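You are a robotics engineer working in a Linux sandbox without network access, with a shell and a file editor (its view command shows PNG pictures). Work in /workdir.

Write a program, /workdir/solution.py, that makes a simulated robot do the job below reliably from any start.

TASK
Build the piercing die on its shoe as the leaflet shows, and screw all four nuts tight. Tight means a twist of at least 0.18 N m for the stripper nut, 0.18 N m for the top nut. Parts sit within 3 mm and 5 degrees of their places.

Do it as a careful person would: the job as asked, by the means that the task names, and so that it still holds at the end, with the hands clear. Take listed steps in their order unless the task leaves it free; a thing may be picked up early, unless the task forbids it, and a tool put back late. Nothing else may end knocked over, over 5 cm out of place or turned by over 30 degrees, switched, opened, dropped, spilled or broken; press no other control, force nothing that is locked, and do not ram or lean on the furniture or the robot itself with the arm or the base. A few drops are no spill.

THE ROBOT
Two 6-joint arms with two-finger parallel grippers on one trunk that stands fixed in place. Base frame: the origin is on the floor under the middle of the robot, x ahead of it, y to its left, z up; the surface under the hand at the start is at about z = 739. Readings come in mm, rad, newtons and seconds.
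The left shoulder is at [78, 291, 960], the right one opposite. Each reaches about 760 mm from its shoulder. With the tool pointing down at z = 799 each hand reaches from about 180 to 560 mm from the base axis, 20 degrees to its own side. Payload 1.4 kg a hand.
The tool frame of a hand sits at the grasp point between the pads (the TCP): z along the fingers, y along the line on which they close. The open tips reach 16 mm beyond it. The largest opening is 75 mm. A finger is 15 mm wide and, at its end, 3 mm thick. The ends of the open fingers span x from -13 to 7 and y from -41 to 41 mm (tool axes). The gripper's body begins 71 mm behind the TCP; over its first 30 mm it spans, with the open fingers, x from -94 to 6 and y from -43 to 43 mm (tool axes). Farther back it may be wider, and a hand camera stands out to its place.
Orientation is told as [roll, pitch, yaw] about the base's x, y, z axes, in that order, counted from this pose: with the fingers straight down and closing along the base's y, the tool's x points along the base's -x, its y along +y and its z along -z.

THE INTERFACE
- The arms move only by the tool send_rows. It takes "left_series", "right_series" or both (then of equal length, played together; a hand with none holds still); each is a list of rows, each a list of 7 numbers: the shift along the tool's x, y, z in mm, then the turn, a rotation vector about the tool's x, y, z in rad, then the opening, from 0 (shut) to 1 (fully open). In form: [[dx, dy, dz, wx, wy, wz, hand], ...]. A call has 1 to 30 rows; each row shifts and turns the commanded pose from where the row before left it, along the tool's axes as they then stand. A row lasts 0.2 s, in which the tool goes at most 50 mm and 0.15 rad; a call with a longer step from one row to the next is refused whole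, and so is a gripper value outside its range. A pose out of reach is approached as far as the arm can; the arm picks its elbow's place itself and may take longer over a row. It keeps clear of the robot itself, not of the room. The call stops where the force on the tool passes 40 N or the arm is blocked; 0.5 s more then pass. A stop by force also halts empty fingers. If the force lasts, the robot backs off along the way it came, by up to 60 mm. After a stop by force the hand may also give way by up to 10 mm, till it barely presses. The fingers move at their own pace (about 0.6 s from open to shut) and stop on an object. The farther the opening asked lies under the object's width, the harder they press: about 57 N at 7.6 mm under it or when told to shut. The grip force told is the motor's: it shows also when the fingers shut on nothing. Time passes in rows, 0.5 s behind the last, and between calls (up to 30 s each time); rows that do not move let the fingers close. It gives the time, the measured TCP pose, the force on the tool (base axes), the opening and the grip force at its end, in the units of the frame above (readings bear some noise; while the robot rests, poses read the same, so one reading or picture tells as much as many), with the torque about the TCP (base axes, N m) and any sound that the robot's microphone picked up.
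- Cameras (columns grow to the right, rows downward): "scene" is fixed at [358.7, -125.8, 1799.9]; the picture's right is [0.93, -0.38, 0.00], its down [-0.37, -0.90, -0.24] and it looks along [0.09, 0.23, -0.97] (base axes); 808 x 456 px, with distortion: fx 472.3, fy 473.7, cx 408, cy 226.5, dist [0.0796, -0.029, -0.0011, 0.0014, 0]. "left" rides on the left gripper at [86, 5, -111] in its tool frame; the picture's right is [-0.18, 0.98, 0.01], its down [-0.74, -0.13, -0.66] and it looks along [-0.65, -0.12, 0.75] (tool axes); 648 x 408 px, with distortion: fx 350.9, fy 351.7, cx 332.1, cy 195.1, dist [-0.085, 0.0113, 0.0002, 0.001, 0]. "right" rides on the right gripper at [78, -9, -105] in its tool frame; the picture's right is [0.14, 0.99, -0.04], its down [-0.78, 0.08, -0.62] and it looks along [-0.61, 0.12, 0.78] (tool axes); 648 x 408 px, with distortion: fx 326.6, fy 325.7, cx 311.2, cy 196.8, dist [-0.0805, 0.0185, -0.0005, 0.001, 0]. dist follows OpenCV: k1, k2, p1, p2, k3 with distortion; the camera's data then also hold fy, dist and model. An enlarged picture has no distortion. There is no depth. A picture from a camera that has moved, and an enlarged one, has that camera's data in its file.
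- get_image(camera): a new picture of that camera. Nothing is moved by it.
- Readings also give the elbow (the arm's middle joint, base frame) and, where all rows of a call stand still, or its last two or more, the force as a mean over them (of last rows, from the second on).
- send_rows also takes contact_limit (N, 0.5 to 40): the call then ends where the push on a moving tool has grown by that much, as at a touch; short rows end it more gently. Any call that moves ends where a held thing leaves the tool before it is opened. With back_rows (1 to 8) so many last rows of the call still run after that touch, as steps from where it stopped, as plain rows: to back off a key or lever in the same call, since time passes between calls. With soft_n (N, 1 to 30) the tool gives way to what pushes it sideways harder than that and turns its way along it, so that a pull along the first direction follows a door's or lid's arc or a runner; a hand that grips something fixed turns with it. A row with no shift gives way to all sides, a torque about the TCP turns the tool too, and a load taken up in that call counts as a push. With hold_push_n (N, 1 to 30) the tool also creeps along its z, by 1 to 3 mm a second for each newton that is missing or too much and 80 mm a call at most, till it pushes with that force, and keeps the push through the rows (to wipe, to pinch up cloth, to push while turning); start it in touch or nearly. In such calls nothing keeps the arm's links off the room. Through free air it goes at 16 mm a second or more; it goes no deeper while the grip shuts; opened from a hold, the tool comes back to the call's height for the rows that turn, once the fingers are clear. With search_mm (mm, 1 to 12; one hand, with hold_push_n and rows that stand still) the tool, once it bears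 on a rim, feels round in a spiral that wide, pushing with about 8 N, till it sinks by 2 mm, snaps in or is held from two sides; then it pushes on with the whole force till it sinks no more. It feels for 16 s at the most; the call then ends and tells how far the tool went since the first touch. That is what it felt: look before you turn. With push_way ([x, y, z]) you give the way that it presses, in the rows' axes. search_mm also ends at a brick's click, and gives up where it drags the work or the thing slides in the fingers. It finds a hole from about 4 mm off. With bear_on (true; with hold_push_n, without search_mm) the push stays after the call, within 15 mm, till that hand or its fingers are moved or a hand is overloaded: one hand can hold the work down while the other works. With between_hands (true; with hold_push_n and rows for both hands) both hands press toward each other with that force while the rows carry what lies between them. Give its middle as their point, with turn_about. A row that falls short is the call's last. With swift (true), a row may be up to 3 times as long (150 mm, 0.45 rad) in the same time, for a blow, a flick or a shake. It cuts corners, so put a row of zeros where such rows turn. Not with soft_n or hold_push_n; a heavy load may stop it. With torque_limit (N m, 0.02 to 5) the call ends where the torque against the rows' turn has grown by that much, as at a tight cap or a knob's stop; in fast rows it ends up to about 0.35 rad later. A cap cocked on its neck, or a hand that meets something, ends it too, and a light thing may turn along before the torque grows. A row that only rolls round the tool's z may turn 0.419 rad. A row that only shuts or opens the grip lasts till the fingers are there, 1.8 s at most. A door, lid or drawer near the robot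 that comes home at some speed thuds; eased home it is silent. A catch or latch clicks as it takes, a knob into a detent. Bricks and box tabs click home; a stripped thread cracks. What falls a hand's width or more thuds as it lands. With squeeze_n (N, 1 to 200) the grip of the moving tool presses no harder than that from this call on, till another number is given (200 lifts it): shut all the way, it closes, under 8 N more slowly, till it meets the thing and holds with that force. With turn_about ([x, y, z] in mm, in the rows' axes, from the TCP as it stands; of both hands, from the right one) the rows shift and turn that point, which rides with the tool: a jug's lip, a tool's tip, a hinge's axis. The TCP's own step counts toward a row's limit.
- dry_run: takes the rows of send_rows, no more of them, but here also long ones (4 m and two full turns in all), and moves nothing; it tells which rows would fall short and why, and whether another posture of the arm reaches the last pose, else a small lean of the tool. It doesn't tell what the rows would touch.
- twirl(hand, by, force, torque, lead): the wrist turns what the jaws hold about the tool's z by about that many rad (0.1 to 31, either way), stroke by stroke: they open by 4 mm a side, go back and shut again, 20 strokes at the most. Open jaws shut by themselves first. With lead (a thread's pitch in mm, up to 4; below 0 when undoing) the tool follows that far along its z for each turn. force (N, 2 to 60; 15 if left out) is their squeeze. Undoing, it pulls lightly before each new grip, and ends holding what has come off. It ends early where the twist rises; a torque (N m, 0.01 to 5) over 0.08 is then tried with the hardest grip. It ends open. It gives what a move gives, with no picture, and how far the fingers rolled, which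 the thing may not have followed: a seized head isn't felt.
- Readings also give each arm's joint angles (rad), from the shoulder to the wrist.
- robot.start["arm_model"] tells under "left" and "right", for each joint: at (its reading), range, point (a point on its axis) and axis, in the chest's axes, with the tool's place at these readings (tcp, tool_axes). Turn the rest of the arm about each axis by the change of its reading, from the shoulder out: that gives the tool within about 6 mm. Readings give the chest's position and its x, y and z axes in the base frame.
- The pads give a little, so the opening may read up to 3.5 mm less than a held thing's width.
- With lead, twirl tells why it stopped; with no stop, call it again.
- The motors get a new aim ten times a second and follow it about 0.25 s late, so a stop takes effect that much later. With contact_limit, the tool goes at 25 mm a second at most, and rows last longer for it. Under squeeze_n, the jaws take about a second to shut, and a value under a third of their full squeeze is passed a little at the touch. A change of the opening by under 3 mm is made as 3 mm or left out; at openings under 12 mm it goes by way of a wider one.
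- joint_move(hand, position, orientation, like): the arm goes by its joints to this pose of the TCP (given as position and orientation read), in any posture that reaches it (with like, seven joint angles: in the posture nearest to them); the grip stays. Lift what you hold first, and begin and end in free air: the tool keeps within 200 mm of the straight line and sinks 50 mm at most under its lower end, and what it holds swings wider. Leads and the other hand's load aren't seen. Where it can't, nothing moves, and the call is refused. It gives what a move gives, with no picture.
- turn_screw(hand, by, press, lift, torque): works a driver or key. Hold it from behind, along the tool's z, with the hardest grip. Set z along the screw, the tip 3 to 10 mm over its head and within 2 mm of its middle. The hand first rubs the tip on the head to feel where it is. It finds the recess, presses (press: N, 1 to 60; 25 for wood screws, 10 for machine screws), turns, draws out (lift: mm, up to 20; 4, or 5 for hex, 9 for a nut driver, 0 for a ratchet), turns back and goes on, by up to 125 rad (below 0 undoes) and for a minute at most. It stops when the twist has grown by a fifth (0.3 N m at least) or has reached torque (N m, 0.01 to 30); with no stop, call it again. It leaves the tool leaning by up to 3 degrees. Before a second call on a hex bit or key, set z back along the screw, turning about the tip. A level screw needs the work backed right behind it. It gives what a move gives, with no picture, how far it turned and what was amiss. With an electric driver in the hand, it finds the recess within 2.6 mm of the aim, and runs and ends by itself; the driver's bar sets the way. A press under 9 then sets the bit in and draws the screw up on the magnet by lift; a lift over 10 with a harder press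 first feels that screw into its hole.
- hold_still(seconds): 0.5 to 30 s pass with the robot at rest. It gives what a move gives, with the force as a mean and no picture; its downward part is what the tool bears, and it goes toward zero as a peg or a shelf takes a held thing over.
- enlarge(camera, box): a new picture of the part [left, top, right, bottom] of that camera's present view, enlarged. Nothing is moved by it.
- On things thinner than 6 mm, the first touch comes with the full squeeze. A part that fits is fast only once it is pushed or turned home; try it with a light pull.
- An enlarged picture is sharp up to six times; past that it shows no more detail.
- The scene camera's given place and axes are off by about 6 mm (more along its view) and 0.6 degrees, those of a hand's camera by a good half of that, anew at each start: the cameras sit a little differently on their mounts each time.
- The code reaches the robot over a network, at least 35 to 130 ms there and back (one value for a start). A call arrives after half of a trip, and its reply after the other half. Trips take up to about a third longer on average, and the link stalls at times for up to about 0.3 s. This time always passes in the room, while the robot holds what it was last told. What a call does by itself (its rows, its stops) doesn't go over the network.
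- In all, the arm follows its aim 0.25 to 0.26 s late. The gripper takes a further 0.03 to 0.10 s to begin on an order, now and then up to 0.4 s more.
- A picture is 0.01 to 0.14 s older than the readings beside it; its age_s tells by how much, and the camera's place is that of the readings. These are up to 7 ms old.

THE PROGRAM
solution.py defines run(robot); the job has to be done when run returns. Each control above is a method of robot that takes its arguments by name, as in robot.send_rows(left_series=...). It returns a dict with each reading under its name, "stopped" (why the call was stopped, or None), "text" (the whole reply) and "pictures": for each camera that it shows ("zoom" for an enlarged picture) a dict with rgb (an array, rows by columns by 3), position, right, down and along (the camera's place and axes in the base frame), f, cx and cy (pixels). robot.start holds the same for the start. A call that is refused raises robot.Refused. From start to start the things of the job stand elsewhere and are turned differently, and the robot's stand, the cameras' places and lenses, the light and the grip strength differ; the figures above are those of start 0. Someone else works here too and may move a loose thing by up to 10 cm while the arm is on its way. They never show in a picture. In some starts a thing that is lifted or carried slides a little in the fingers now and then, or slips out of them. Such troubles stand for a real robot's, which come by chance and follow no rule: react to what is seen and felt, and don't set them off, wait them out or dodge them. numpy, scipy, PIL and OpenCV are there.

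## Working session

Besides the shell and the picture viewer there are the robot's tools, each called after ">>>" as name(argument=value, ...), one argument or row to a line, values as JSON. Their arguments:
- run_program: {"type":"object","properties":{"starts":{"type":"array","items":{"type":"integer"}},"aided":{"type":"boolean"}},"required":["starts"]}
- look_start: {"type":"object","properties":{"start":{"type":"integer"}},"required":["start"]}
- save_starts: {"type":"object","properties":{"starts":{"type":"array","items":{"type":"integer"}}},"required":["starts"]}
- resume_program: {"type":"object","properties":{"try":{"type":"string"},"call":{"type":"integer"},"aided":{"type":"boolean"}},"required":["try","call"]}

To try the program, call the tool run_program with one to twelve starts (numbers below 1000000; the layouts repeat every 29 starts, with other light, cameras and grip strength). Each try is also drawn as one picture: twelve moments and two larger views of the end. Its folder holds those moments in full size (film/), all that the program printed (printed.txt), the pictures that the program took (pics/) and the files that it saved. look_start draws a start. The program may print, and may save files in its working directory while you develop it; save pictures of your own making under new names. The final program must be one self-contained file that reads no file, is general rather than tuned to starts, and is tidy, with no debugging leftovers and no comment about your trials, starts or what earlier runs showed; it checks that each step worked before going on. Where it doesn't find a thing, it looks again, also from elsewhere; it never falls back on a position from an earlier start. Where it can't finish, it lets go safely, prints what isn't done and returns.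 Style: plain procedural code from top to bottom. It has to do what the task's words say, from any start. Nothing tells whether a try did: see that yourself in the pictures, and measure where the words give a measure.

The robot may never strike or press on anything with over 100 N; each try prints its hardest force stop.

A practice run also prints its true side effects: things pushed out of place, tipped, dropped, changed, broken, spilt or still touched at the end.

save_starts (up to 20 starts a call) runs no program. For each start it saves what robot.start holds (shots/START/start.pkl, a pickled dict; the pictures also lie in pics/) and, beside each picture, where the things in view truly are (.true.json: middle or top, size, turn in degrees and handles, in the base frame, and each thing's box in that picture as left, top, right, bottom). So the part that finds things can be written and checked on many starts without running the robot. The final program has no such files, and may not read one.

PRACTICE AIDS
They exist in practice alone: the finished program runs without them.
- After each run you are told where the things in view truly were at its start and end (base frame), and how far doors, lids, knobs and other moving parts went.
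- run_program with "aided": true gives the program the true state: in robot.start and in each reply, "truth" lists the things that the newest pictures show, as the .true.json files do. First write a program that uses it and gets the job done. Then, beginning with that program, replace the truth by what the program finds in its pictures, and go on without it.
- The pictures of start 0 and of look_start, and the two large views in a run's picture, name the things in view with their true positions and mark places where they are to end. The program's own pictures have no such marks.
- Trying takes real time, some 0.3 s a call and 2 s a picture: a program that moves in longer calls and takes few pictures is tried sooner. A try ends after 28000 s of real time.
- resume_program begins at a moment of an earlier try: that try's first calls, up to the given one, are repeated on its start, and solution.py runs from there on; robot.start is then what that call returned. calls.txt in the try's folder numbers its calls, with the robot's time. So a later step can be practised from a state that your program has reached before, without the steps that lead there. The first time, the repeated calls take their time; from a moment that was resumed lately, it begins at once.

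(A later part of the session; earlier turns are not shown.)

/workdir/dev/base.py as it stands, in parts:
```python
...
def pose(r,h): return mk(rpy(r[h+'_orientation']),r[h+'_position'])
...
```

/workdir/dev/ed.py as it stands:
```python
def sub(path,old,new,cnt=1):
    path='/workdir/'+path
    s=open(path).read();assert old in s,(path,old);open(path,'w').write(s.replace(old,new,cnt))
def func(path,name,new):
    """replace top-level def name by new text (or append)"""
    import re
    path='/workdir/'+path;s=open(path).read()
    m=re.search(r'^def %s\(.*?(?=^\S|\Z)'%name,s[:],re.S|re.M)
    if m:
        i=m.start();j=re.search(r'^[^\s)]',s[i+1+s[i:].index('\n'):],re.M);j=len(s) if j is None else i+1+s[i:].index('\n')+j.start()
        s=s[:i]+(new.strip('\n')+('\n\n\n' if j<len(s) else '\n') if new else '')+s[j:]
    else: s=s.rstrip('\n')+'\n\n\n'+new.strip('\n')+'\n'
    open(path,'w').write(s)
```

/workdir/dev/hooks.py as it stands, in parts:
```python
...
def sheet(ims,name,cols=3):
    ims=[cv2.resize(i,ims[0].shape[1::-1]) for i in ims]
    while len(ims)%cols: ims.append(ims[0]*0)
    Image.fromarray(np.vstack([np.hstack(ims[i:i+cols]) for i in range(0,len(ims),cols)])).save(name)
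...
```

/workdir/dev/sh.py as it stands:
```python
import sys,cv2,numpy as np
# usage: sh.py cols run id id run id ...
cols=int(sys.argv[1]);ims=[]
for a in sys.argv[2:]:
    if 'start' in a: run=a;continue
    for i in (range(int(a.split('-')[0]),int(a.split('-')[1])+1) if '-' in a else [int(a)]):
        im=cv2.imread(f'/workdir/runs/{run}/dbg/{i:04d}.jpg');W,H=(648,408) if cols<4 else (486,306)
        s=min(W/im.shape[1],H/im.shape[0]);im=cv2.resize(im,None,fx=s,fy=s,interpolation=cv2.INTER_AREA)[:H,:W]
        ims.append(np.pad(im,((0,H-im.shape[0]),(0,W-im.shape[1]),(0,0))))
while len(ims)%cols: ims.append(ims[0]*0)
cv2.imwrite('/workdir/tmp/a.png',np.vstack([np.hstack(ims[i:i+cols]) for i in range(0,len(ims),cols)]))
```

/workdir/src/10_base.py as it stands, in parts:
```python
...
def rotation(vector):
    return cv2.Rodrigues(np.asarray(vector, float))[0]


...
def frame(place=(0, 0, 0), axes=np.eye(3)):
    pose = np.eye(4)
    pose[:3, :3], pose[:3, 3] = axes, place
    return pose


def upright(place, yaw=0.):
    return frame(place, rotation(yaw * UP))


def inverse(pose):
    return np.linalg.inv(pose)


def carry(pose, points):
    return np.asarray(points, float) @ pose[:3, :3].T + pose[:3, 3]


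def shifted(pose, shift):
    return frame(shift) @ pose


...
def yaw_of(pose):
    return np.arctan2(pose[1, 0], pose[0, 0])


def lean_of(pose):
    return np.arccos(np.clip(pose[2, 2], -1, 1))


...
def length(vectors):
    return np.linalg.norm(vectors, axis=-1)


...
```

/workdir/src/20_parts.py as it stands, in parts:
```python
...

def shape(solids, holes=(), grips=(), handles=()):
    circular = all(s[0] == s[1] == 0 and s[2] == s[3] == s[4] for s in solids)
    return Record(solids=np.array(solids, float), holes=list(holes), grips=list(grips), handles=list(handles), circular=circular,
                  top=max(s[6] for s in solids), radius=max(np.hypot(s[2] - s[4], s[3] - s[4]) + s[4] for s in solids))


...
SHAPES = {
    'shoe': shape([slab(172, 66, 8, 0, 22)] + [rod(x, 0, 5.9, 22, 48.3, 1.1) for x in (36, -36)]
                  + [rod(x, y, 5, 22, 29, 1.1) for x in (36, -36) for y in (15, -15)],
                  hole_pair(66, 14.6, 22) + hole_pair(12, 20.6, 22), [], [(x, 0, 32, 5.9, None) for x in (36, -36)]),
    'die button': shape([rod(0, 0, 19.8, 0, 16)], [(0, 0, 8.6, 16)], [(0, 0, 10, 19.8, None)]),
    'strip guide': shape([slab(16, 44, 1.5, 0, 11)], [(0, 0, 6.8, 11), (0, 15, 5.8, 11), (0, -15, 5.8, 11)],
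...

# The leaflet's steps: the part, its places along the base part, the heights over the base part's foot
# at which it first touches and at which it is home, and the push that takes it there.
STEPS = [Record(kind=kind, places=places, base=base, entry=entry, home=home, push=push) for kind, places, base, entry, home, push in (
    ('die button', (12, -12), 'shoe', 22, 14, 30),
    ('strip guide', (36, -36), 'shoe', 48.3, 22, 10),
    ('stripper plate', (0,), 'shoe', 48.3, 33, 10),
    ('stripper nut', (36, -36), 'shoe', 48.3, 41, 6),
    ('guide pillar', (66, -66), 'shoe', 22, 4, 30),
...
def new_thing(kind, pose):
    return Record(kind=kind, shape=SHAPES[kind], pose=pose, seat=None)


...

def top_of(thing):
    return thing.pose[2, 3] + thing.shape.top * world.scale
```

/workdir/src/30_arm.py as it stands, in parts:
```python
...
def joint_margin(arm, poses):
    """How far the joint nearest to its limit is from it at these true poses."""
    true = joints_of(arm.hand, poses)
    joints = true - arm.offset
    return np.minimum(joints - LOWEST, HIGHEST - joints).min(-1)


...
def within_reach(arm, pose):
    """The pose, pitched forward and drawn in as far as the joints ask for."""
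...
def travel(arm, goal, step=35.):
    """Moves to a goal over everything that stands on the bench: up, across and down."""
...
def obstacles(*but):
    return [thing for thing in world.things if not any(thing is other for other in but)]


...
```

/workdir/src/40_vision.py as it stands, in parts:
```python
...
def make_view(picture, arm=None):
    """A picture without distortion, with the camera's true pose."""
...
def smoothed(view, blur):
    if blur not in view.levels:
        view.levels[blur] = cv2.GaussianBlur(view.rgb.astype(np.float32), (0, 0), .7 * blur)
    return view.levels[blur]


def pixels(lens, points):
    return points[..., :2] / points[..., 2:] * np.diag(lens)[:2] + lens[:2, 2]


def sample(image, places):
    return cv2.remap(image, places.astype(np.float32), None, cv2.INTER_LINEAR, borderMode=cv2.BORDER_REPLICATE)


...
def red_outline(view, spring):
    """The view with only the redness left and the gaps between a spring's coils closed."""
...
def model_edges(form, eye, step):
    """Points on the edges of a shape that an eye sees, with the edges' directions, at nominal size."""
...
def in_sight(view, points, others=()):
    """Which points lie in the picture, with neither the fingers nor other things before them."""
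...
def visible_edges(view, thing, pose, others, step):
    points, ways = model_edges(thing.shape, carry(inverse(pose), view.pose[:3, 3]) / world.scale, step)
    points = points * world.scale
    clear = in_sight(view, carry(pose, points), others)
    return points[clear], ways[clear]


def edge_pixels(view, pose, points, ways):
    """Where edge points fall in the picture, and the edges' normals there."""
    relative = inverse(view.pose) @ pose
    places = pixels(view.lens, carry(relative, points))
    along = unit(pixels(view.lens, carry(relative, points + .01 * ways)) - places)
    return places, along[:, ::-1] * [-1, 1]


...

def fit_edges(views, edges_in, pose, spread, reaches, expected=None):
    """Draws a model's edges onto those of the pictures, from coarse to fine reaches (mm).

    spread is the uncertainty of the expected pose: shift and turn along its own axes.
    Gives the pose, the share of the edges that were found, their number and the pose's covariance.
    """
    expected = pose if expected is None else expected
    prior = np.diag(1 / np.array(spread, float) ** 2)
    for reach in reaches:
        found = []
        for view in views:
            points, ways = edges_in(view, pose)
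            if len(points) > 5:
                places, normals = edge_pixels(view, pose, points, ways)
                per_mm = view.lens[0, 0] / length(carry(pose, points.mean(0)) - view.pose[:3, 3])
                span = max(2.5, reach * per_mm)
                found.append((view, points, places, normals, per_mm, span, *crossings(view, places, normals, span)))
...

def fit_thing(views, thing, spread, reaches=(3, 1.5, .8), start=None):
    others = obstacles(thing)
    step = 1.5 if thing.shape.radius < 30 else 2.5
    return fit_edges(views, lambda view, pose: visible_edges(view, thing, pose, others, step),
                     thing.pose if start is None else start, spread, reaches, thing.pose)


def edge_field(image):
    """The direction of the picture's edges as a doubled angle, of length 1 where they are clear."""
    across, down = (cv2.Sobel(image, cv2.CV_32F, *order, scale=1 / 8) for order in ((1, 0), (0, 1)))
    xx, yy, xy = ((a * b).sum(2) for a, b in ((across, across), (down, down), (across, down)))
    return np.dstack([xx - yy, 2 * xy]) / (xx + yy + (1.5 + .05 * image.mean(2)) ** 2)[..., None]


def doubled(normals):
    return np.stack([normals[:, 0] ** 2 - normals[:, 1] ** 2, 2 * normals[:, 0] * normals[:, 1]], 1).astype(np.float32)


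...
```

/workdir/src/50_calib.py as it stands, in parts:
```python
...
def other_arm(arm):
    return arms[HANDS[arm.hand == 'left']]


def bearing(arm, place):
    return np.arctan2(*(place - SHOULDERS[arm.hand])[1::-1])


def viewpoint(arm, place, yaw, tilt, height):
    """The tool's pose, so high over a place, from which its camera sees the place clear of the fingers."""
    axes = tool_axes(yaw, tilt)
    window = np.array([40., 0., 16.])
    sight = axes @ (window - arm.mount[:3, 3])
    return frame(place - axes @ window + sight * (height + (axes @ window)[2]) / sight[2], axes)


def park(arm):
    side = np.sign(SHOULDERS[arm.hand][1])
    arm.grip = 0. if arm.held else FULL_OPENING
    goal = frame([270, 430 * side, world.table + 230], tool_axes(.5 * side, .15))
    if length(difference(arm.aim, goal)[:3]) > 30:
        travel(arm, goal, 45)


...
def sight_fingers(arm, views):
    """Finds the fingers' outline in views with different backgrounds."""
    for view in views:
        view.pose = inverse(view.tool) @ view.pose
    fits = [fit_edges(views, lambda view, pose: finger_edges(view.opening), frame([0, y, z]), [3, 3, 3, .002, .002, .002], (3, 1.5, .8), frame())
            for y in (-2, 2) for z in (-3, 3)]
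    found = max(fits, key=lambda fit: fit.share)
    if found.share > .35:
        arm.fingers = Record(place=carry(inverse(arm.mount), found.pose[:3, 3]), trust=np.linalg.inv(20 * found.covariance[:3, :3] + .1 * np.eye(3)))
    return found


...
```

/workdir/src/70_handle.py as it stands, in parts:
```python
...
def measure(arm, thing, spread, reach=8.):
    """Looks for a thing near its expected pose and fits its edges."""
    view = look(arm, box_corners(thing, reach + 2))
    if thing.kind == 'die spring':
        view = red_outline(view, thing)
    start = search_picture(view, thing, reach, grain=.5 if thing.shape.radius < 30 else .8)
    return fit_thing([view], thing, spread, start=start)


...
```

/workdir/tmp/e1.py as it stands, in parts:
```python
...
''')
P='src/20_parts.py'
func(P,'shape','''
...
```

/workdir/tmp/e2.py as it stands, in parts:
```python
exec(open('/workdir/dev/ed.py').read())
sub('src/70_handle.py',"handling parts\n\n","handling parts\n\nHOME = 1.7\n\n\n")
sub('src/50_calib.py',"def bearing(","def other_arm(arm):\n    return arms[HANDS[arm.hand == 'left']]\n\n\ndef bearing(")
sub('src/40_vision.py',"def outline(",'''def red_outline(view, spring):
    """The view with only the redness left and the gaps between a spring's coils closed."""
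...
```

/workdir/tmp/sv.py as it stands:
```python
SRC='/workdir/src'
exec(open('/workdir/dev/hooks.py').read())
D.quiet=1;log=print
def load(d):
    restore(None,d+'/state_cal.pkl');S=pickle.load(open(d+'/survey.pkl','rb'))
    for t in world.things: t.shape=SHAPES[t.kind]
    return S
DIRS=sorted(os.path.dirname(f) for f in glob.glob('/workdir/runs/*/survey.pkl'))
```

```bash
cd /workdir; cat > tmp/v1.py <<'E'
exec(open('/workdir/tmp/sv.py').read())
print(DIRS)
S=load(DIRS[0]);print([t['name'] for t in S['truth']])
ims=[v.rgb for v in S['views']]
sheet([ims[i] for i in (0,1,2,3,4,5,6,7,8)],'/workdir/tmp/a.png',3)
for v in S['views'][:6]: print(v.pose[:3,3],v.pose[:3,2])
E
python3 tmp/v1.py
```

```text
['/workdir/runs/030_start0', '/workdir/runs/030_start1', '/workdir/runs/030_start17', '/workdir/runs/030_start2', '/workdir/runs/030_start3', '/workdir/runs/030_start5', '/workdir/runs/030_start8', '/workdir/runs/030_start9']
['die shoe', 'stripper plate', 'punch plate', 'backing plate', 'die button', 'strip guide', 'guide pillar', 'die spring', 'headed punch', 'die button', 'strip guide', 'guide pillar', 'die spring', 'headed punch', 'stripper nut', 'top nut']
[ 212.96 -138.57 1002.68] [ 0.52  0.35 -0.78]
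[ 355.   -130.67 1003.34] [ 0.56  0.28 -0.78]
[ 431.49 -141.59  977.07] [ 0.78  0.28 -0.56]
[ 448.72 -379.47  984.84] [ 0.76  0.09 -0.64]
[ 344.52 -377.63 1003.41] [ 0.62  0.07 -0.78]
[ 194.73 -373.75 1004.01] [ 0.62  0.05 -0.78]
```

View /workdir/tmp/a.png

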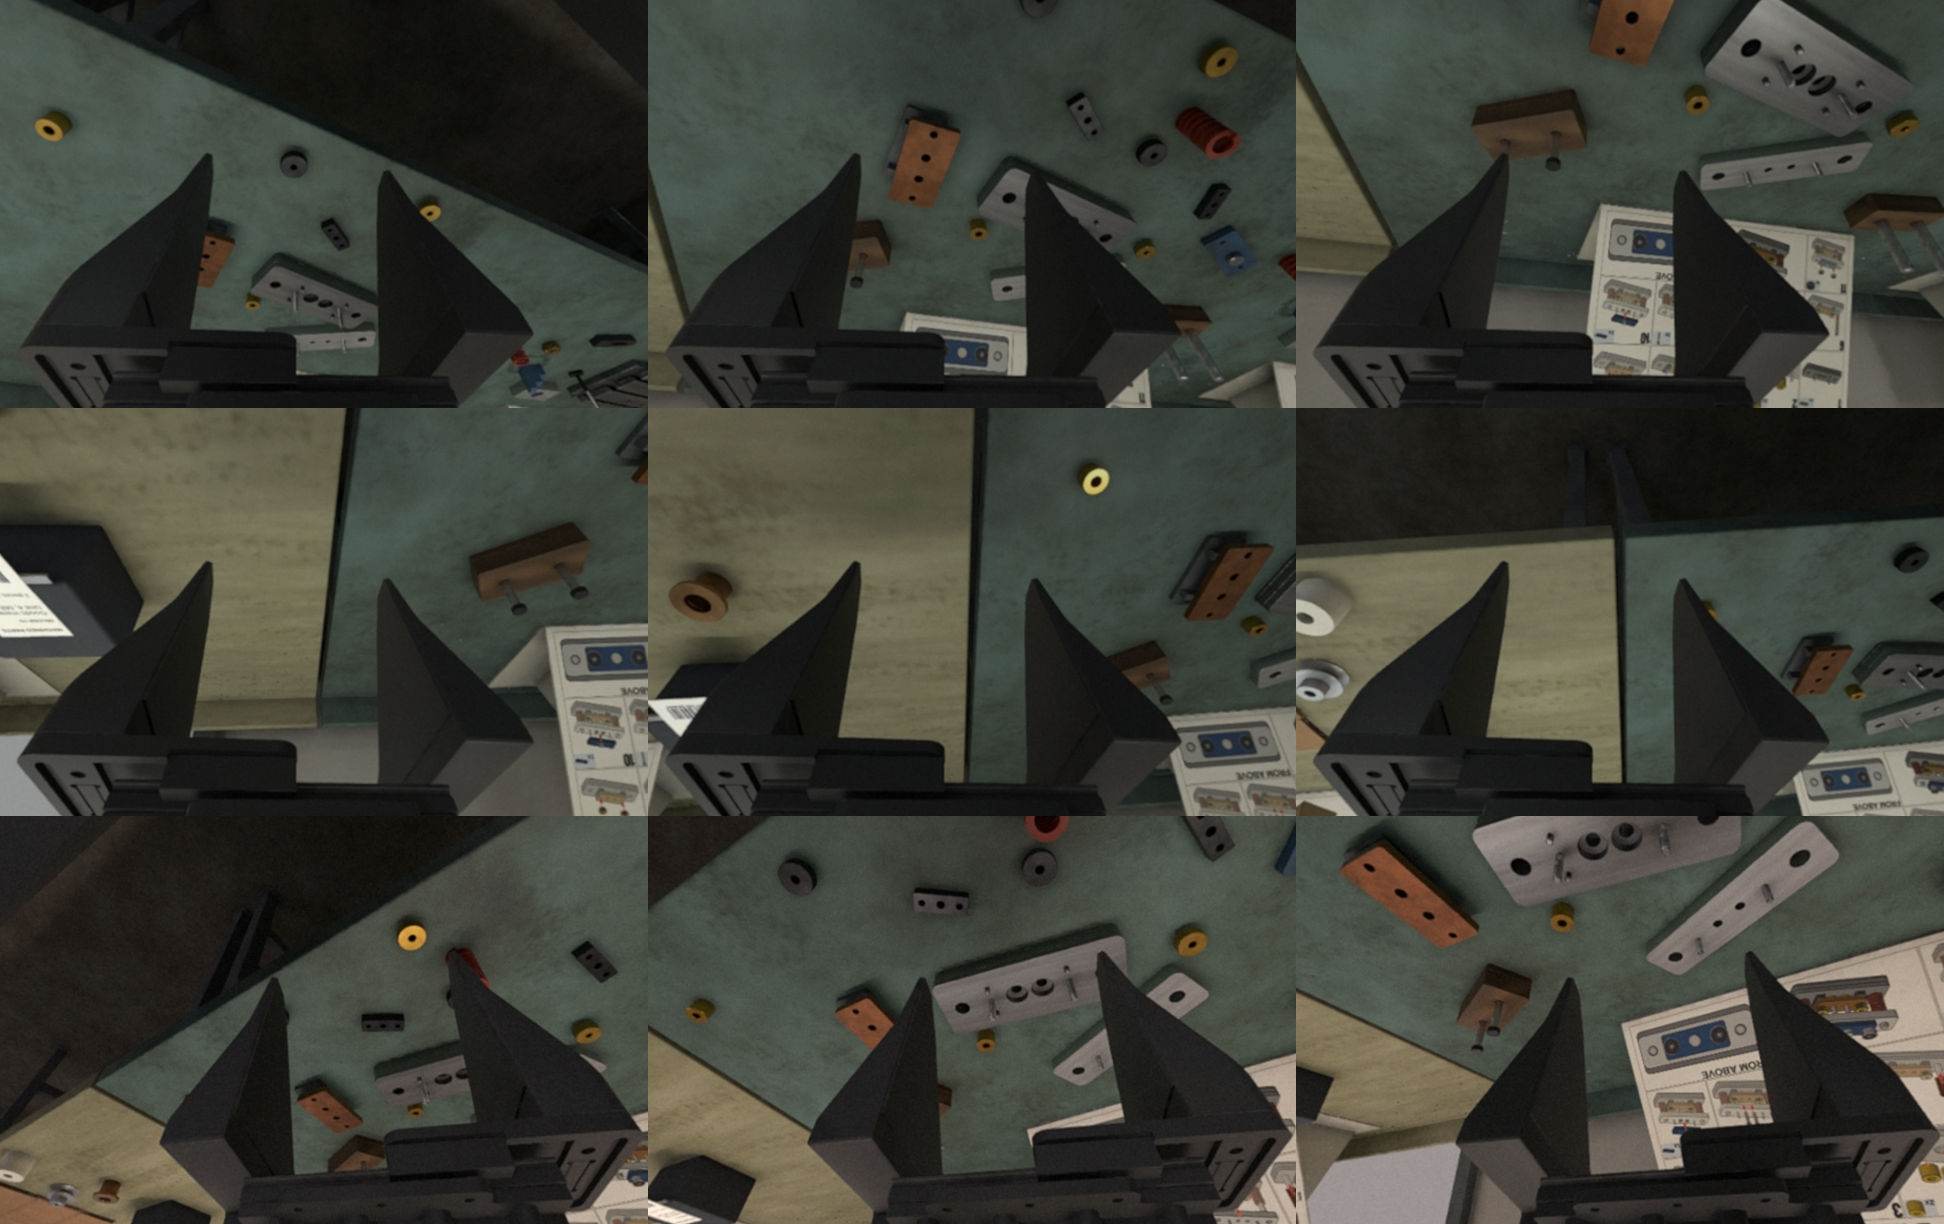

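```bash
cd /workdir && grep -l '"tilt"' shots/*/*.true.json | wc -l; python3 - <<'E'
import json,glob
s=set()
for f in glob.glob('/workdir/shots/*/*.true.json')+glob.glob('/workdir/shots/*/pics/*.true.json'):
    d=json.load(open(f)); L=d if isinstance(d,list) else d.get('things',d)
    for t in L:
        s|=set(t.keys())
        if t.get('tilt'): print(f,t['name'],t['tilt'])
print(s)
E
cat > src/55_survey.py <<'E'

# ---------------------------------------------------------- finding things

PLAN_GRAIN = 1.25


def plan_of(view):
    """The view's edges as seen from straight above, as if all lay on the bench, and the plan's corner."""
    if 'plan' not in view.levels:
        eye = view.pose[:3, 3]
        coarse = 4 * PLAN_GRAIN
        grid = lambda xs, ys: np.stack(np.broadcast_arrays(xs[None, :], ys[:, None], world.table), -1)
        xs, ys = np.arange(100, 900, coarse), np.arange(-700, 700, coarse)
        points = grid(xs, ys)
        seen = length(points - eye) < 2 * (eye[2] - world.table)
        seen[seen] = in_sight(view, points[seen])
        column, row, width, height = cv2.boundingRect(seen.astype(np.uint8))
        seen = np.kron(cv2.erode(seen.astype(np.uint8), None)[row:row + height, column:column + width], np.ones((4, 4), np.float32))
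        corner = np.array([xs[column], ys[row]]) - 1.5 * PLAN_GRAIN
        points = grid(*(start + PLAN_GRAIN * np.arange(4 * count) for start, count in zip(corner, (width, height))))
        image = sample(smoothed(view, 1), pixels(view.lens, carry(inverse(view.pose), points)))
        view.levels['plan'] = edge_field(image) * seen[..., None], corner
    return view.levels['plan']


def resting(form, lean):
    """The pose of a shape that stands (0), lies (a quarter turn) or is upside down (a half) on level 0."""
    pose = frame(axes=rotation([0, lean, 0])) @ frame(-form.top * world.scale / 2 * UP)
    return shifted(pose, (form.solids[:, 2].max() * abs(np.sin(lean)) + form.top / 2 * abs(np.cos(lean))) * world.scale * UP)


def proposals(view, form, lean, level, count):
    """The poses on a level at which the outline of a shape's upper face matches a view best."""
    field, corner = plan_of(view)
    eye, rest = view.pose[:3, 3], resting(form, lean)
    points, ways = model_edges(form, carry(inverse(rest), 1e4 * UP), .5)
    points, ways = carry(rest, points * world.scale), ways @ rest[:3, :3].T
    face = abs(points[:, 2] - np.median(points[:, 2])) < 3.5
    zoom = (eye[2] - world.table) / (eye[2] - level - np.median(points[:, 2]))
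    grain = max(PLAN_GRAIN, zoom * length(points[face, :2]).max() / 20)
    field = cv2.resize(field, None, fx=PLAN_GRAIN / grain, fy=PLAN_GRAIN / grain, interpolation=cv2.INTER_AREA)
    field = np.pad(cv2.GaussianBlur(field, (0, 0), .7), ((21, 21), (21, 21), (0, 0)))
    yaws = [0.] if form.circular and abs(np.sin(lean)) < .1 else np.arange(28) * np.pi / 28
    scores = []
    for yaw in yaws:
        axes = rotation(yaw * UP)[:2].T
        columns, rows = np.round(points[face] @ axes * zoom / grain + 21).astype(int).T
        template = np.zeros((43, 43, 2), np.float32)
        np.add.at(template, (rows, columns), -doubled(ways[face] @ axes) / face.sum())
        scores.append(cv2.matchTemplate(field, template, cv2.TM_CCORR))
    best, turns = np.max(scores, 0) * grain / PLAN_GRAIN, np.argmax(scores, 0)
    found = []
    while len(found) < count and best.max() > .1:
        row, column = np.unravel_index(best.argmax(), best.shape)
        place = corner + (np.array([column, row]) + .5) * grain - PLAN_GRAIN / 2
        found.append((best.max(), upright(np.r_[eye[:2] + (place - eye[:2]) / zoom, level], yaws[turns[row, column]]) @ rest))
        cv2.circle(best, (int(column), int(row)), 8, 0, -1)
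    return found


def tint_of(view, thing):
    """How much redder than green and how much greener than blue a thing is, and its brightness."""
    places, normals = edge_pixels(view, thing.pose, *visible_edges(view, thing, thing.pose, obstacles(thing), 2))
    per_mm = view.lens[0, 0] / length(thing.pose[:3, 3] - view.pose[:3, 3])
    red, green, blue = sample(smoothed(view, 1), (places - 2.5 * per_mm * normals)[None])[0].T
    total = red + green + blue + 20
    return np.median([(red - green) / total, (green - blue) / total, total], 1)


def view_over(arm, place, turn=0., height=165.):
    """Moves to where the hand's camera looks down on a place as steeply as it can."""
    for tilt in np.arange(0, .65, .1):
        goal = viewpoint(arm, place, .5 * bearing(arm, place) + turn, tilt, height)
        if joint_margin(arm, goal) > 0:
            break
    park(other_arm(arm))
    arm.grip = FULL_OPENING
    travel(arm, within_reach(arm, goal), 45)


def whole_view(arm):
    return make_view(world.robot.get_image(camera=arm.hand)['pictures'][arm.hand], arm)


def sweep_bench(arm):
    """Views of the arm's half of the bench."""
    side = np.sign(SHOULDERS[arm.hand][1])
    views = []
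    for x, y in ((290, 80), (440, 80), (600, 80), (600, 360), (440, 360), (290, 360)):
        view_over(arm, np.array([x, y * side, world.table]))
        views.append(whole_view(arm))
    return views
E
cat > tmp/d1.py <<'E'
exec(open('/workdir/tmp/sv.py').read())
out=[]
for d in DIRS:
    S=load(d);T=[t for t in world.things];world.things=[world.shoe];t0=time.process_time()
    for st in STEPS:
        form=SHAPES[st.kind];perch={'guide pillar':8,'headed punch':8,'stripper plate':16}.get(st.kind,0)
        for iv,v in enumerate(S['views']):
            vv=red_outline(v,new_thing(st.kind,frame(v.pose[:3,3]-300*UP))) if st.kind=='die spring' else v
            for rank,(sc,p) in enumerate(proposals(vv,form,0,world.table+perch,8 if perch==8 else 4 if form.radius<30 else 2)):
                t=new_thing(st.kind,p)
                f=fit_thing([vv],t,[4,4,2,.01,.01,1e-4 if form.circular else .06],(4,2,1))
                if f.count<10: continue
                t.pose=f.pose
                try: c=tint_of(v,t)
                except Exception: continue
                e=min(length((u.pose-t.pose)[:2,3]) for u in T if u.kind==t.kind)
                out.append(dict(d=d[-7:],kind=st.kind,iv=iv,rank=rank,sc=sc,share=f.share,count=f.count,c=c,e=e,p=t.pose[:3,3]))
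    print(d,time.process_time()-t0,flush=True)
pickle.dump(out,open('/workdir/tmp/d1.pkl','wb'))
E
python3 tmp/d1.py; cat > tmp/d2.py <<'E'
import pickle,numpy as np
np.set_printoptions(precision=2,suppress=True,linewidth=200)
O=pickle.load(open('/workdir/tmp/d1.pkl','rb'))
for k in dict.fromkeys(o['kind'] for o in O):
    A=[o for o in O if o['kind']==k]
    for nm,B in(('T',[o for o in A if o['e']<12]),('F',[o for o in A if o['e']>=12])):
        q=lambda f:np.percentile([f(o) for o in B],[5,25,50,75,95])
        print(k[:12].ljust(12),nm,len(B),'sc',q(lambda o:o['sc']),'sh',q(lambda o:o['share']),*(('a',(100*q(lambda o:o['c'][0])).round(),'b',(100*q(lambda o:o['c'][1])).round(),q(lambda o:o['c'][2]).round(),q(lambda o:o['rank'])[2:],q(lambda o:o['e'])[2:].round()) if nm=='T' else ()))
E
python3 tmp/d2.py
```

```text
0
{'centre', 'foot_top_z', 'tilt', 'box', 'name', 'yaw', 'size'}
/workdir/runs/030_start0 11.760978066
/workdir/runs/030_start1 11.772629926
/workdir/runs/030_start17 11.589031624
/workdir/runs/030_start2 11.363615459999998
/workdir/runs/030_start3 11.686560648000004
/workdir/runs/030_start5 11.790585349000004
/workdir/runs/030_start8 12.338299859000003
/workdir/runs/030_start9 11.393437442999996
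die button   T 51 sc [0.58 0.75 0.83 0.87 0.9 ] sh [0.72 0.81 0.85 0.9  0.93] a [ 1.  6.  8. 10. 12.] b [14. 17. 19. 22. 24.] [203. 246. 297. 359. 522.] [0.  0.5 2. ] [3. 5. 9.]
die button   F 276 sc [0.32 0.41 0.48 0.57 0.76] sh [0.15 0.21 0.26 0.34 0.42]
strip guide  T 70 sc [0.38 0.48 0.63 0.68 0.72] sh [0.33 0.66 0.79 0.87 0.93] a [-4. -1.  0.  1.  1.] b [-1.  0.  1.  1.  3.] [105. 129. 163. 194. 249.] [0.   1.   2.55] [ 5.  8. 11.]
strip guide  F 314 sc [0.26 0.29 0.32 0.37 0.42] sh [0.16 0.23 0.3  0.38 0.45]
stripper pla T 35 sc [0.52 0.68 0.87 0.97 1.03] sh [0.71 0.77 0.82 0.88 0.95] a [10. 12. 13. 14. 16.] b [ 8.  9. 10. 11. 14.] [170. 203. 247. 283. 355.] [0. 0. 1.] [5. 6. 9.]
stripper pla F 157 sc [0.36 0.44 0.55 0.62 0.71] sh [0.2  0.27 0.37 0.41 0.46]
stripper nut T 24 sc [0.6  0.81 0.85 0.89 0.91] sh [0.68 0.75 0.78 0.83 0.88] a [ 1.  5.  7.  9. 11.] b [16. 17. 18. 19. 21.] [201. 281. 354. 415. 536.] [0.   0.25 1.  ] [4. 7. 9.]
stripper nut F 325 sc [0.3  0.38 0.54 0.68 0.84] sh [0.17 0.25 0.33 0.52 0.81]
guide pillar T 21 sc [0.49 0.54 0.62 0.67 0.71] sh [0.39 0.48 0.52 0.61 0.67] a [1. 1. 3. 5. 7.] b [5. 5. 6. 8. 9.] [221. 228. 249. 258. 310.] [4. 5. 7.] [ 5.  7. 10.]
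guide pillar F 747 sc [0.34 0.47 0.57 0.72 0.86] sh [0.07 0.1  0.13 0.16 0.24]
die spring   T 71 sc [0.18 0.27 0.34 0.64 0.67] sh [0.27 0.46 0.61 0.72 0.79] a [-0.  6. 21. 26. 29.] b [0. 3. 4. 4. 6.] [151. 186. 214. 245. 275.] [1. 2. 3.] [ 7.  9. 11.]
die spring   F 199 sc [0.14 0.18 0.27 0.37 0.51] sh [0.07 0.1  0.12 0.18 0.48]
punch plate  T 40 sc [0.63 0.77 1.04 1.13 1.36] sh [0.7  0.78 0.82 0.86 0.92] a [-3. -0.  1.  1.  2.] b [0. 1. 1. 2. 3.] [317. 356. 388. 455. 532.] [0. 0. 0.] [3. 5. 7.]
punch plate  F 152 sc [0.4  0.49 0.58 0.67 0.75] sh [0.1  0.14 0.2  0.28 0.4 ]
headed punch T 38 sc [0.48 0.63 0.68 0.71 0.74] sh [0.4  0.5  0.55 0.58 0.62] a [1. 4. 6. 7. 7.] b [5. 6. 6. 6. 7.] [161. 174. 187. 214. 241.] [3. 4. 6.] [ 5.  8. 11.]
headed punch F 730 sc [0.34 0.47 0.57 0.74 0.88] sh [0.1  0.13 0.16 0.21 0.29]
backing plat T 27 sc [0.6  0.71 0.84 0.98 1.03] sh [0.7  0.79 0.82 0.85 0.9 ] a [-8. -6. -5. -4. -4.] b [-7. -6. -5. -4. -3.] [185. 199. 239. 268. 308.] [0. 0. 0.] [ 5.  7. 10.]
backing plat F 158 sc [0.45 0.52 0.57 0.66 0.75] sh [0.15 0.23 0.27 0.32 0.39]
top nut      T 22 sc [0.49 0.67 0.73 0.76 0.8 ] sh [0.47 0.81 0.84 0.87 0.91] a [-5. -2. -0.  0.  2.] b [-0.  0.  1.  1.  2.] [114. 140. 162. 183. 269.] [1.   1.   2.95] [ 6.  8. 11.]
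top nut      F 350 sc [0.28 0.38 0.46 0.64 0.83] sh [0.16 0.24 0.33 0.56 0.78]grep: shots/*/*.true.json: No such file or directory
```

```bash
cd /workdir && python3 - <<'E'
exec(open('/workdir/dev/ed.py').read())
sub('src/55_survey.py',"found.append((best.max(), upright(np.r_[eye[:2] + (place - eye[:2]) / zoom, level], yaws[turns[row, column]]) @ rest))","found.append(upright(np.r_[eye[:2] + (place - eye[:2]) / zoom, level], yaws[turns[row, column]]) @ rest)")
func('src/55_survey.py','tint_of','''
def has_colour(view, thing):
    """Whether a thing is as much redder than green, and greener than blue, as its material makes it."""
    places, normals = edge_pixels(view, thing.pose, *visible_edges(view, thing, thing.pose, [], 2))
    per_mm = view.lens[0, 0] / length(thing.pose[:3, 3] - view.pose[:3, 3])
    red, green, blue = sample(smoothed(view, 1), (places - 2.5 * per_mm * normals)[None])[0].T
    tint = np.median(np.array([red - green, green - blue]) / (red + green + blue + 20), 1)
    low, high = TINTS[thing.shape.material]
    return np.all((tint > low) & (tint < high))


def candidates(views, kind, rests):
    """Things of a kind that the views show in any of the rests (lean and level), the surest first."""
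    form, found = SHAPES[kind], []
    slender = form.top > 5 * form.radius
    for view in views:
        edges = red_outline(view, 1.2 * (view.pose[2, 3] - world.table)) if form.material == 'red' else view
        for lean, level in rests:
            for pose in proposals(edges, form, lean, level, 16 if slender and not lean else 6 if form.radius < 30 else 2):
                thing = new_thing(kind, pose)
                fit = fit_thing([edges], thing, [4, 4, 2, .01, .01, .06], (4, 2, 1))
                thing.pose, thing.worth = fit.pose, (fit.share - (.3 if slender else .45)) * min(fit.count / 100, 1)
                if thing.worth > .03 and has_colour(view, thing):
                    found.append(thing)
    groups = []
    for thing in sorted(found, key=lambda thing: -thing.worth):
        for other in groups:
            shift = middle_of(thing) - middle_of(other)
            if length(shift) < 15 and abs(lean_of(thing.pose) - lean_of(other.pose)) < .5:
                other.worth += thing.worth
                other.pose = shifted(other.pose, shift * thing.worth / other.worth)
                break
        else:
            groups.append(thing)
    return sorted(groups, key=lambda thing: -thing.worth)
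''')
func('src/40_vision.py','red_outline','''
def red_outline(view, distance):
    """The view with only the redness left and the gaps closed between the coils of a spring at that distance."""
    red, green, blue = smoothed(view, 2).transpose(2, 0, 1)
    redness = np.clip((red - np.maximum(green, blue) - 1.5 * np.maximum(green - blue, 0)) / (red + green + blue + 20) - .04, 0, .12)
    gap = 2 * int(2.2 * view.lens[0, 0] / distance) + 1
    closed = cv2.morphologyEx((1600 * redness).astype(np.uint8), cv2.MORPH_CLOSE, cv2.getStructuringElement(cv2.MORPH_ELLIPSE, (gap, gap)))
    return Record(**{**vars(view), 'rgb': np.dstack([closed] * 3), 'levels': {}})
''')
# fix C: prior in an "about" frame
s=open('src/40_vision.py').read()
s=s.replace('''def fit_edges(views, edges_in, pose, spread, reaches, expected=None):
    """Draws a model's edges onto those of the pictures, from coarse to fine reaches (mm).

    spread is the uncertainty of the expected pose: shift and turn along its own axes.
    Gives the pose, the share of the edges that were found, their number and the pose's covariance.
    """
    expected = pose if expected is None else expected
    prior = np.diag(1 / np.array(spread, float) ** 2)
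''','''def fit_edges(views, edges_in, pose, spread, reaches, expected, about):
    """Draws a model's edges onto those of the pictures, from coarse to fine reaches (mm).

    spread is the uncertainty of the expected pose: shift and turn along the axes of the frame about.
    Gives the pose, the share of the edges that were found, their number and the pose's covariance.
    """
    mount = inverse(about) @ expected
    axes = mount[:3, :3]
    root = np.block([[axes, np.cross(mount[:3, 3], axes.T).T], [0 * axes, axes]]) / np.array(spread)[:, None]
    prior = root.T @ root
''')
s=s.replace('''def fit_thing(views, thing, spread, reaches=(3, 1.5, .8), start=None):
    others = obstacles(thing)
    step = 1.5 if thing.shape.radius < 30 else 2.5
    return fit_edges(views, lambda view, pose: visible_edges(view, thing, pose, others, step),
                     thing.pose if start is None else start, spread, reaches, thing.pose)
''','''def fit_thing(views, thing, spread, reaches=(3, 1.5, .8), start=None, about=None):
    """Fits a thing's pose; spread counts along the base's axes at the thing's foot unless another frame is given."""
    others = obstacles(thing)
    step = 1.5 if thing.shape.radius < 30 else 2.5
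    found = fit_edges(views, lambda view, pose: visible_edges(view, thing, pose, others, step), thing.pose if start is None else start,
                      spread, reaches, thing.pose, frame(thing.pose[:3, 3]) if about is None else about)
    if thing.shape.circular:
        found.pose = found.pose @ upright((0, 0, 0), -yaw_of(inverse(thing.pose) @ found.pose))
    return found
''')
open('src/40_vision.py','w').write(s)
sub('src/50_calib.py',"(3, 1.5, .8), frame())","(3, 1.5, .8), frame(), frame())")
sub('src/70_handle.py',"""    if thing.kind == 'die spring':
        view = red_outline(view, thing)""","""    if thing.shape.material == 'red':
        view = red_outline(view, length(middle_of(thing) - view.pose[:3, 3]))""")
s=open('src/20_parts.py').read()
s=s.replace("def shape(solids,","def shape(material, solids,").replace("return Record(solids=np.array(solids, float), holes=list(holes), grips=list(grips), handles=list(handles), circular=circular,\n                  top","return Record(material=material, solids=np.array(solids, float), holes=list(holes), grips=list(grips), handles=list(handles),\n                  circular=circular, top")
for k,m in {'shoe':'steel','die button':'brass','strip guide':'steel','stripper plate':'copper','stripper nut':'brass','guide pillar':'steel','die spring':'red','punch plate':'steel','headed punch':'steel','backing plate':'blue','top nut':'steel','rack':'wood','stand':'steel'}.items():
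    s=s.replace("'%s': shape("%k,"'%s': shape('%s', "%(k,m))
s=s.replace("""}


# The leaflet""","""}
# Least and greatest shares of red over green and of green over blue.
TINTS = {'steel': ((-.09, -.04), (.1, .1)), 'brass': ((-.04, .09), (.2, .4)), 'copper': ((.05, .03), (.3, .2)),
         'red': ((.09, -.1), (.6, .12)), 'blue': ((-.2, -.2), (.01, .0))}

# The leaflet""")
s=s.replace('''def top_of(thing):''','''def middle_of(thing):
    return carry(thing.pose, thing.shape.top * world.scale / 2 * UP)


def top_of(thing):''')
open('src/20_parts.py','w').write(s)
E
cat > tmp/d1.py <<'E'
exec(open('/workdir/tmp/sv.py').read())
for d in DIRS[int(sys.argv[1])::2]:
    S=load(d);T=[t for t in world.things];world.things=[world.shoe];t0=time.process_time();o=[]
    for st in STEPS:
        perch={'guide pillar':8,'headed punch':8,'stripper plate':16}.get(st.kind,0)
        C=candidates(S['views'],st.kind,[(0,world.table+perch)])
        o.append(st.kind[:1]+st.kind.split()[1][:3]+' '+' '.join('%.2f/%d'%(t.worth,min(length((u.pose-t.pose)[:2,3]) for u in T if u.kind==t.kind)) for t in C[:len(st.places)+1]))
    print(d[-7:],' | '.join(o),round(time.process_time()-t0),flush=True)
E
python3 tmp/d1.py 0 > tmp/o0 & python3 tmp/d1.py 1; wait; cat tmp/o0
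```

```text
_start1 dbut 1.35/6 1.27/3 | sgui 1.60/4 1.16/5 0.06/327 | spla 1.61/5 | snut 1.16/195 0.75/5 0.31/473 | gpil 1.08/4 0.73/4 0.07/246 | dspr 0.38/8 | ppla 2.25/3 0.10/477 | hpun 1.33/7 0.56/8 0.08/155 | bpla 1.81/7 | tnut 1.69/7 0.86/606 14
_start2 dbut 1.20/6 1.12/0 | sgui 1.69/3 1.51/5 | spla 2.02/4 0.05/23 | snut 0.93/150 0.62/365 0.61/3 | gpil 0.25/5 0.12/171 0.07/181 | dspr 1.47/3 1.12/0 | ppla 1.98/1 | hpun 0.46/4 0.42/4 0.13/411 | bpla 0.38/6 | tnut 0.57/250 0.38/6 0.08/840 13
_start5 dbut 1.40/2 0.94/2 | sgui 1.43/3 0.69/3 | spla 1.44/5 0.03/32 | snut 1.02/6 0.96/1 0.16/103 | gpil 0.66/5 0.32/2 0.13/708 | dspr 2.56/5 1.39/3 | ppla 1.65/2 | hpun 0.85/4 0.42/5 0.07/280 | bpla 0.83/3 | tnut 0.74/428 0.38/5 13
_start9 dbut 0.90/8 0.74/4 0.03/268 | sgui 1.45/1 1.08/2 | spla 1.28/5 | snut 1.56/4 1.07/139 0.29/633 | gpil 1.00/4 0.71/1 0.05/500 | dspr 1.17/1 0.57/4 | ppla 1.93/1 | hpun 0.60/6 0.26/6 0.12/273 | bpla 1.50/2 | tnut 1.22/2 1.06/80 0.08/438 13
_start0 dbut 2.18/0 1.11/6 0.30/19 | sgui 1.63/4 1.52/1 | spla 2.07/1 | snut 1.64/225 1.08/4 0.73/258 | gpil 0.50/2 0.11/6 | dspr 0.91/7 0.70/6 | ppla 1.71/2 | hpun 0.37/4 0.24/8 0.06/447 | bpla 0.68/6 | tnut 1.15/182 1.14/6 14
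start17 dbut 1.42/1 1.26/5 0.07/87 | sgui 2.12/5 1.72/2 0.07/20 | spla 1.61/1 | snut 2.10/454 0.66/9 0.26/267 | gpil  | dspr 1.49/6 0.83/3 | ppla 1.58/2 0.03/420 | hpun 0.96/2 0.64/0 0.09/164 | bpla 1.37/5 | tnut 1.47/165 1.43/6 14
_start3 dbut 1.84/1 0.44/0 | sgui 0.87/0 0.33/8 | spla 1.08/2 | snut 1.40/158 1.00/4 | gpil 0.24/13 0.05/360 | dspr 0.79/1 0.62/5 | ppla 2.02/1 | hpun 0.83/1 0.54/2 0.09/220 | bpla 1.68/2 | tnut 1.16/4 1.05/279 0.41/309 14
_start8 dbut 1.30/4 1.15/3 | sgui 1.74/3 1.00/1 | spla 2.09/3 | snut 1.47/675 0.37/5 0.33/319 | gpil 0.44/5 0.32/7 0.08/825 | dspr 2.93/0 1.13/1 | ppla 1.66/3 | hpun 0.85/2 0.59/5 0.13/203 | bpla 1.41/3 | tnut 2.21/324 0.41/6 15
```

```bash
cd /workdir && cat > tmp/d3.py <<'E'
exec(open('/workdir/tmp/sv.py').read())
def crop(S,t,lab,n=1):
    best=[]
    for v in S['views']:
        p,w=visible_edges(v,t,t.pose,[],1.5)
        if len(p)>10: best.append((len(p)/length(v.pose[:3,3]-t.pose[:3,3]),v,p,w))
    out=[]
    for _,v,p,w in sorted(best,key=lambda b:-b[0])[:n]:
        P=edge_pixels(v,t.pose,p,w)[0];c=P.mean(0);r=max(30,abs(P-c).max()*1.4)
        im=cv2.warpAffine(v.rgb,np.array([[100/r,0,100-100/r*c[0]],[0,100/r,100-100/r*c[1]]]),(200,200),flags=2)
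        im=(255*(im/255.)**.7).astype(np.uint8);cv2.putText(im,lab,(2,12),0,.4,(255,255,0));out.append(im)
    return out
ims=[]
for d,kinds in (('0',['stripper nut']),('1',['stripper nut','top nut']),('2',['stripper nut']),('8',['stripper nut']),('3',['top nut']),('9',['stripper nut'])):
    S=load('/workdir/runs/030_start'+d);world.things=[world.shoe]
    for k in kinds:
        for t in candidates(S['views'],k,[(0,world.table)])[:3]: ims+=crop(S,t,'%s %.2f %d,%d'%(d,t.worth,*t.pose[:2,3]))
for d,k in(('1','die spring'),('17','guide pillar'),('3','guide pillar')):
    S=load('/workdir/runs/030_start'+d)
    for t in world.things:
        if t.kind==k: ims+=crop(S,t,'%s %d,%d'%(d,*t.pose[:2,3]),2)
sheet(ims,'/workdir/tmp/a.png',8)
E
python3 tmp/d3.py
```

```text
(no output)
```

View /workdir/tmp/a.png

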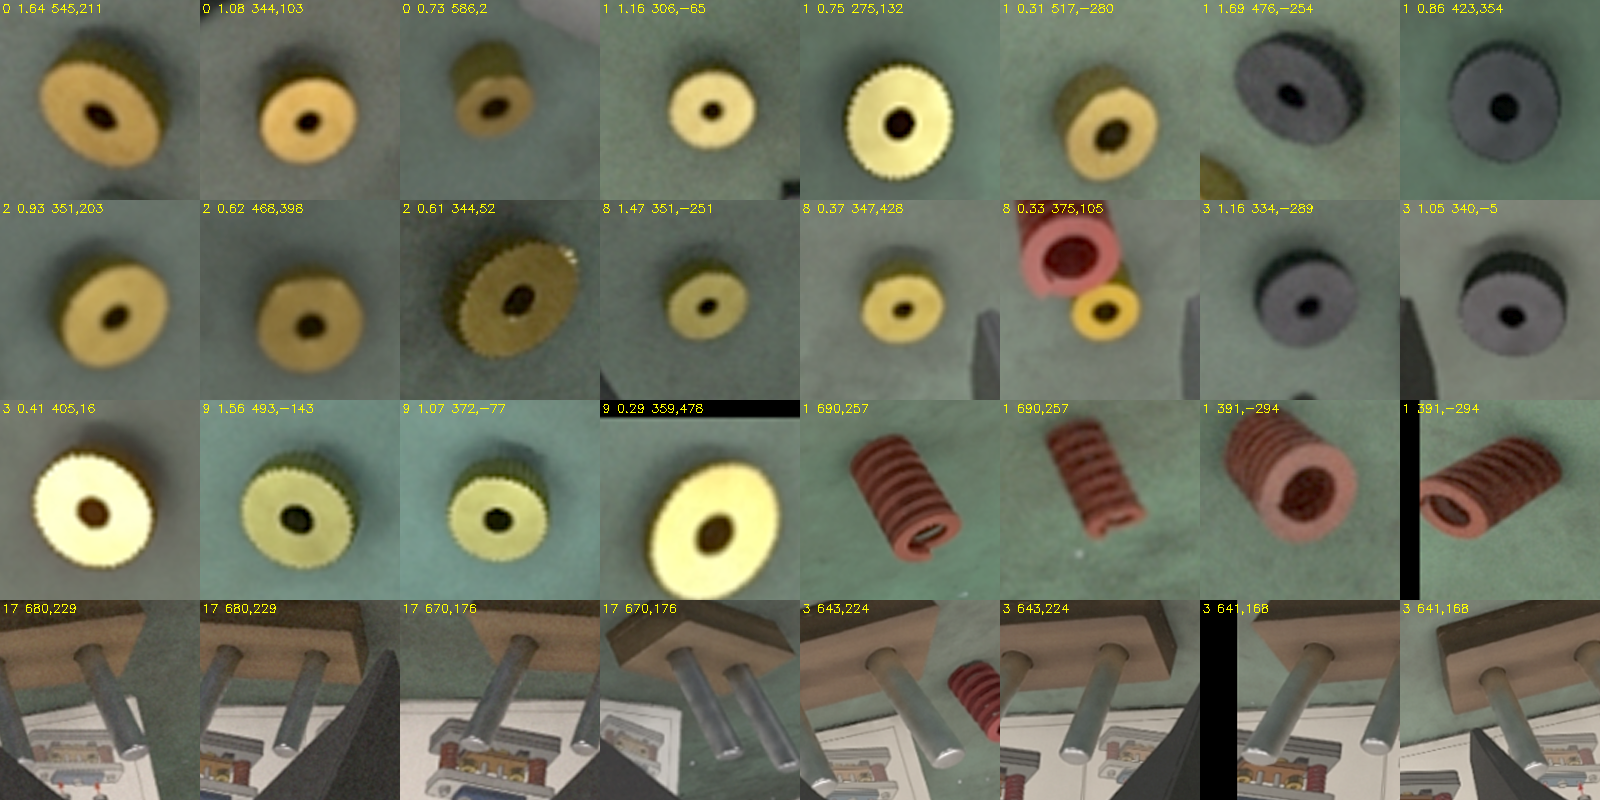

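```bash
cd /workdir && for s in 1 3 9 17 0 2 5 8; do echo $s $(grep "die button share" runs/030_start$s/log.txt | head -3 | awk '{print $4,$8}'); done; ls runs/030_start1/pics | wc -l; ls tmp/*.png | head -50 | tr '\n' ' '
```

```text
1 [33] 0.77 [34] 0.77 [35] 0.81
3
9 [33] 0.78 [34] 0.81 [35] 0.81
17
0
2
5
8
674
tmp/a.png tmp/b.png tmp/c11.png tmp/c12.png tmp/c13.png tmp/c4.png tmp/c7.png tmp/c9.png tmp/m0.png tmp/m12.png tmp/m18.png tmp/m6.png 
```

```bash
cd /workdir && python3 dev/sh.py 3 030_start1 33 35 36 030_start9 33 35 36
```

```text
(no output)
```

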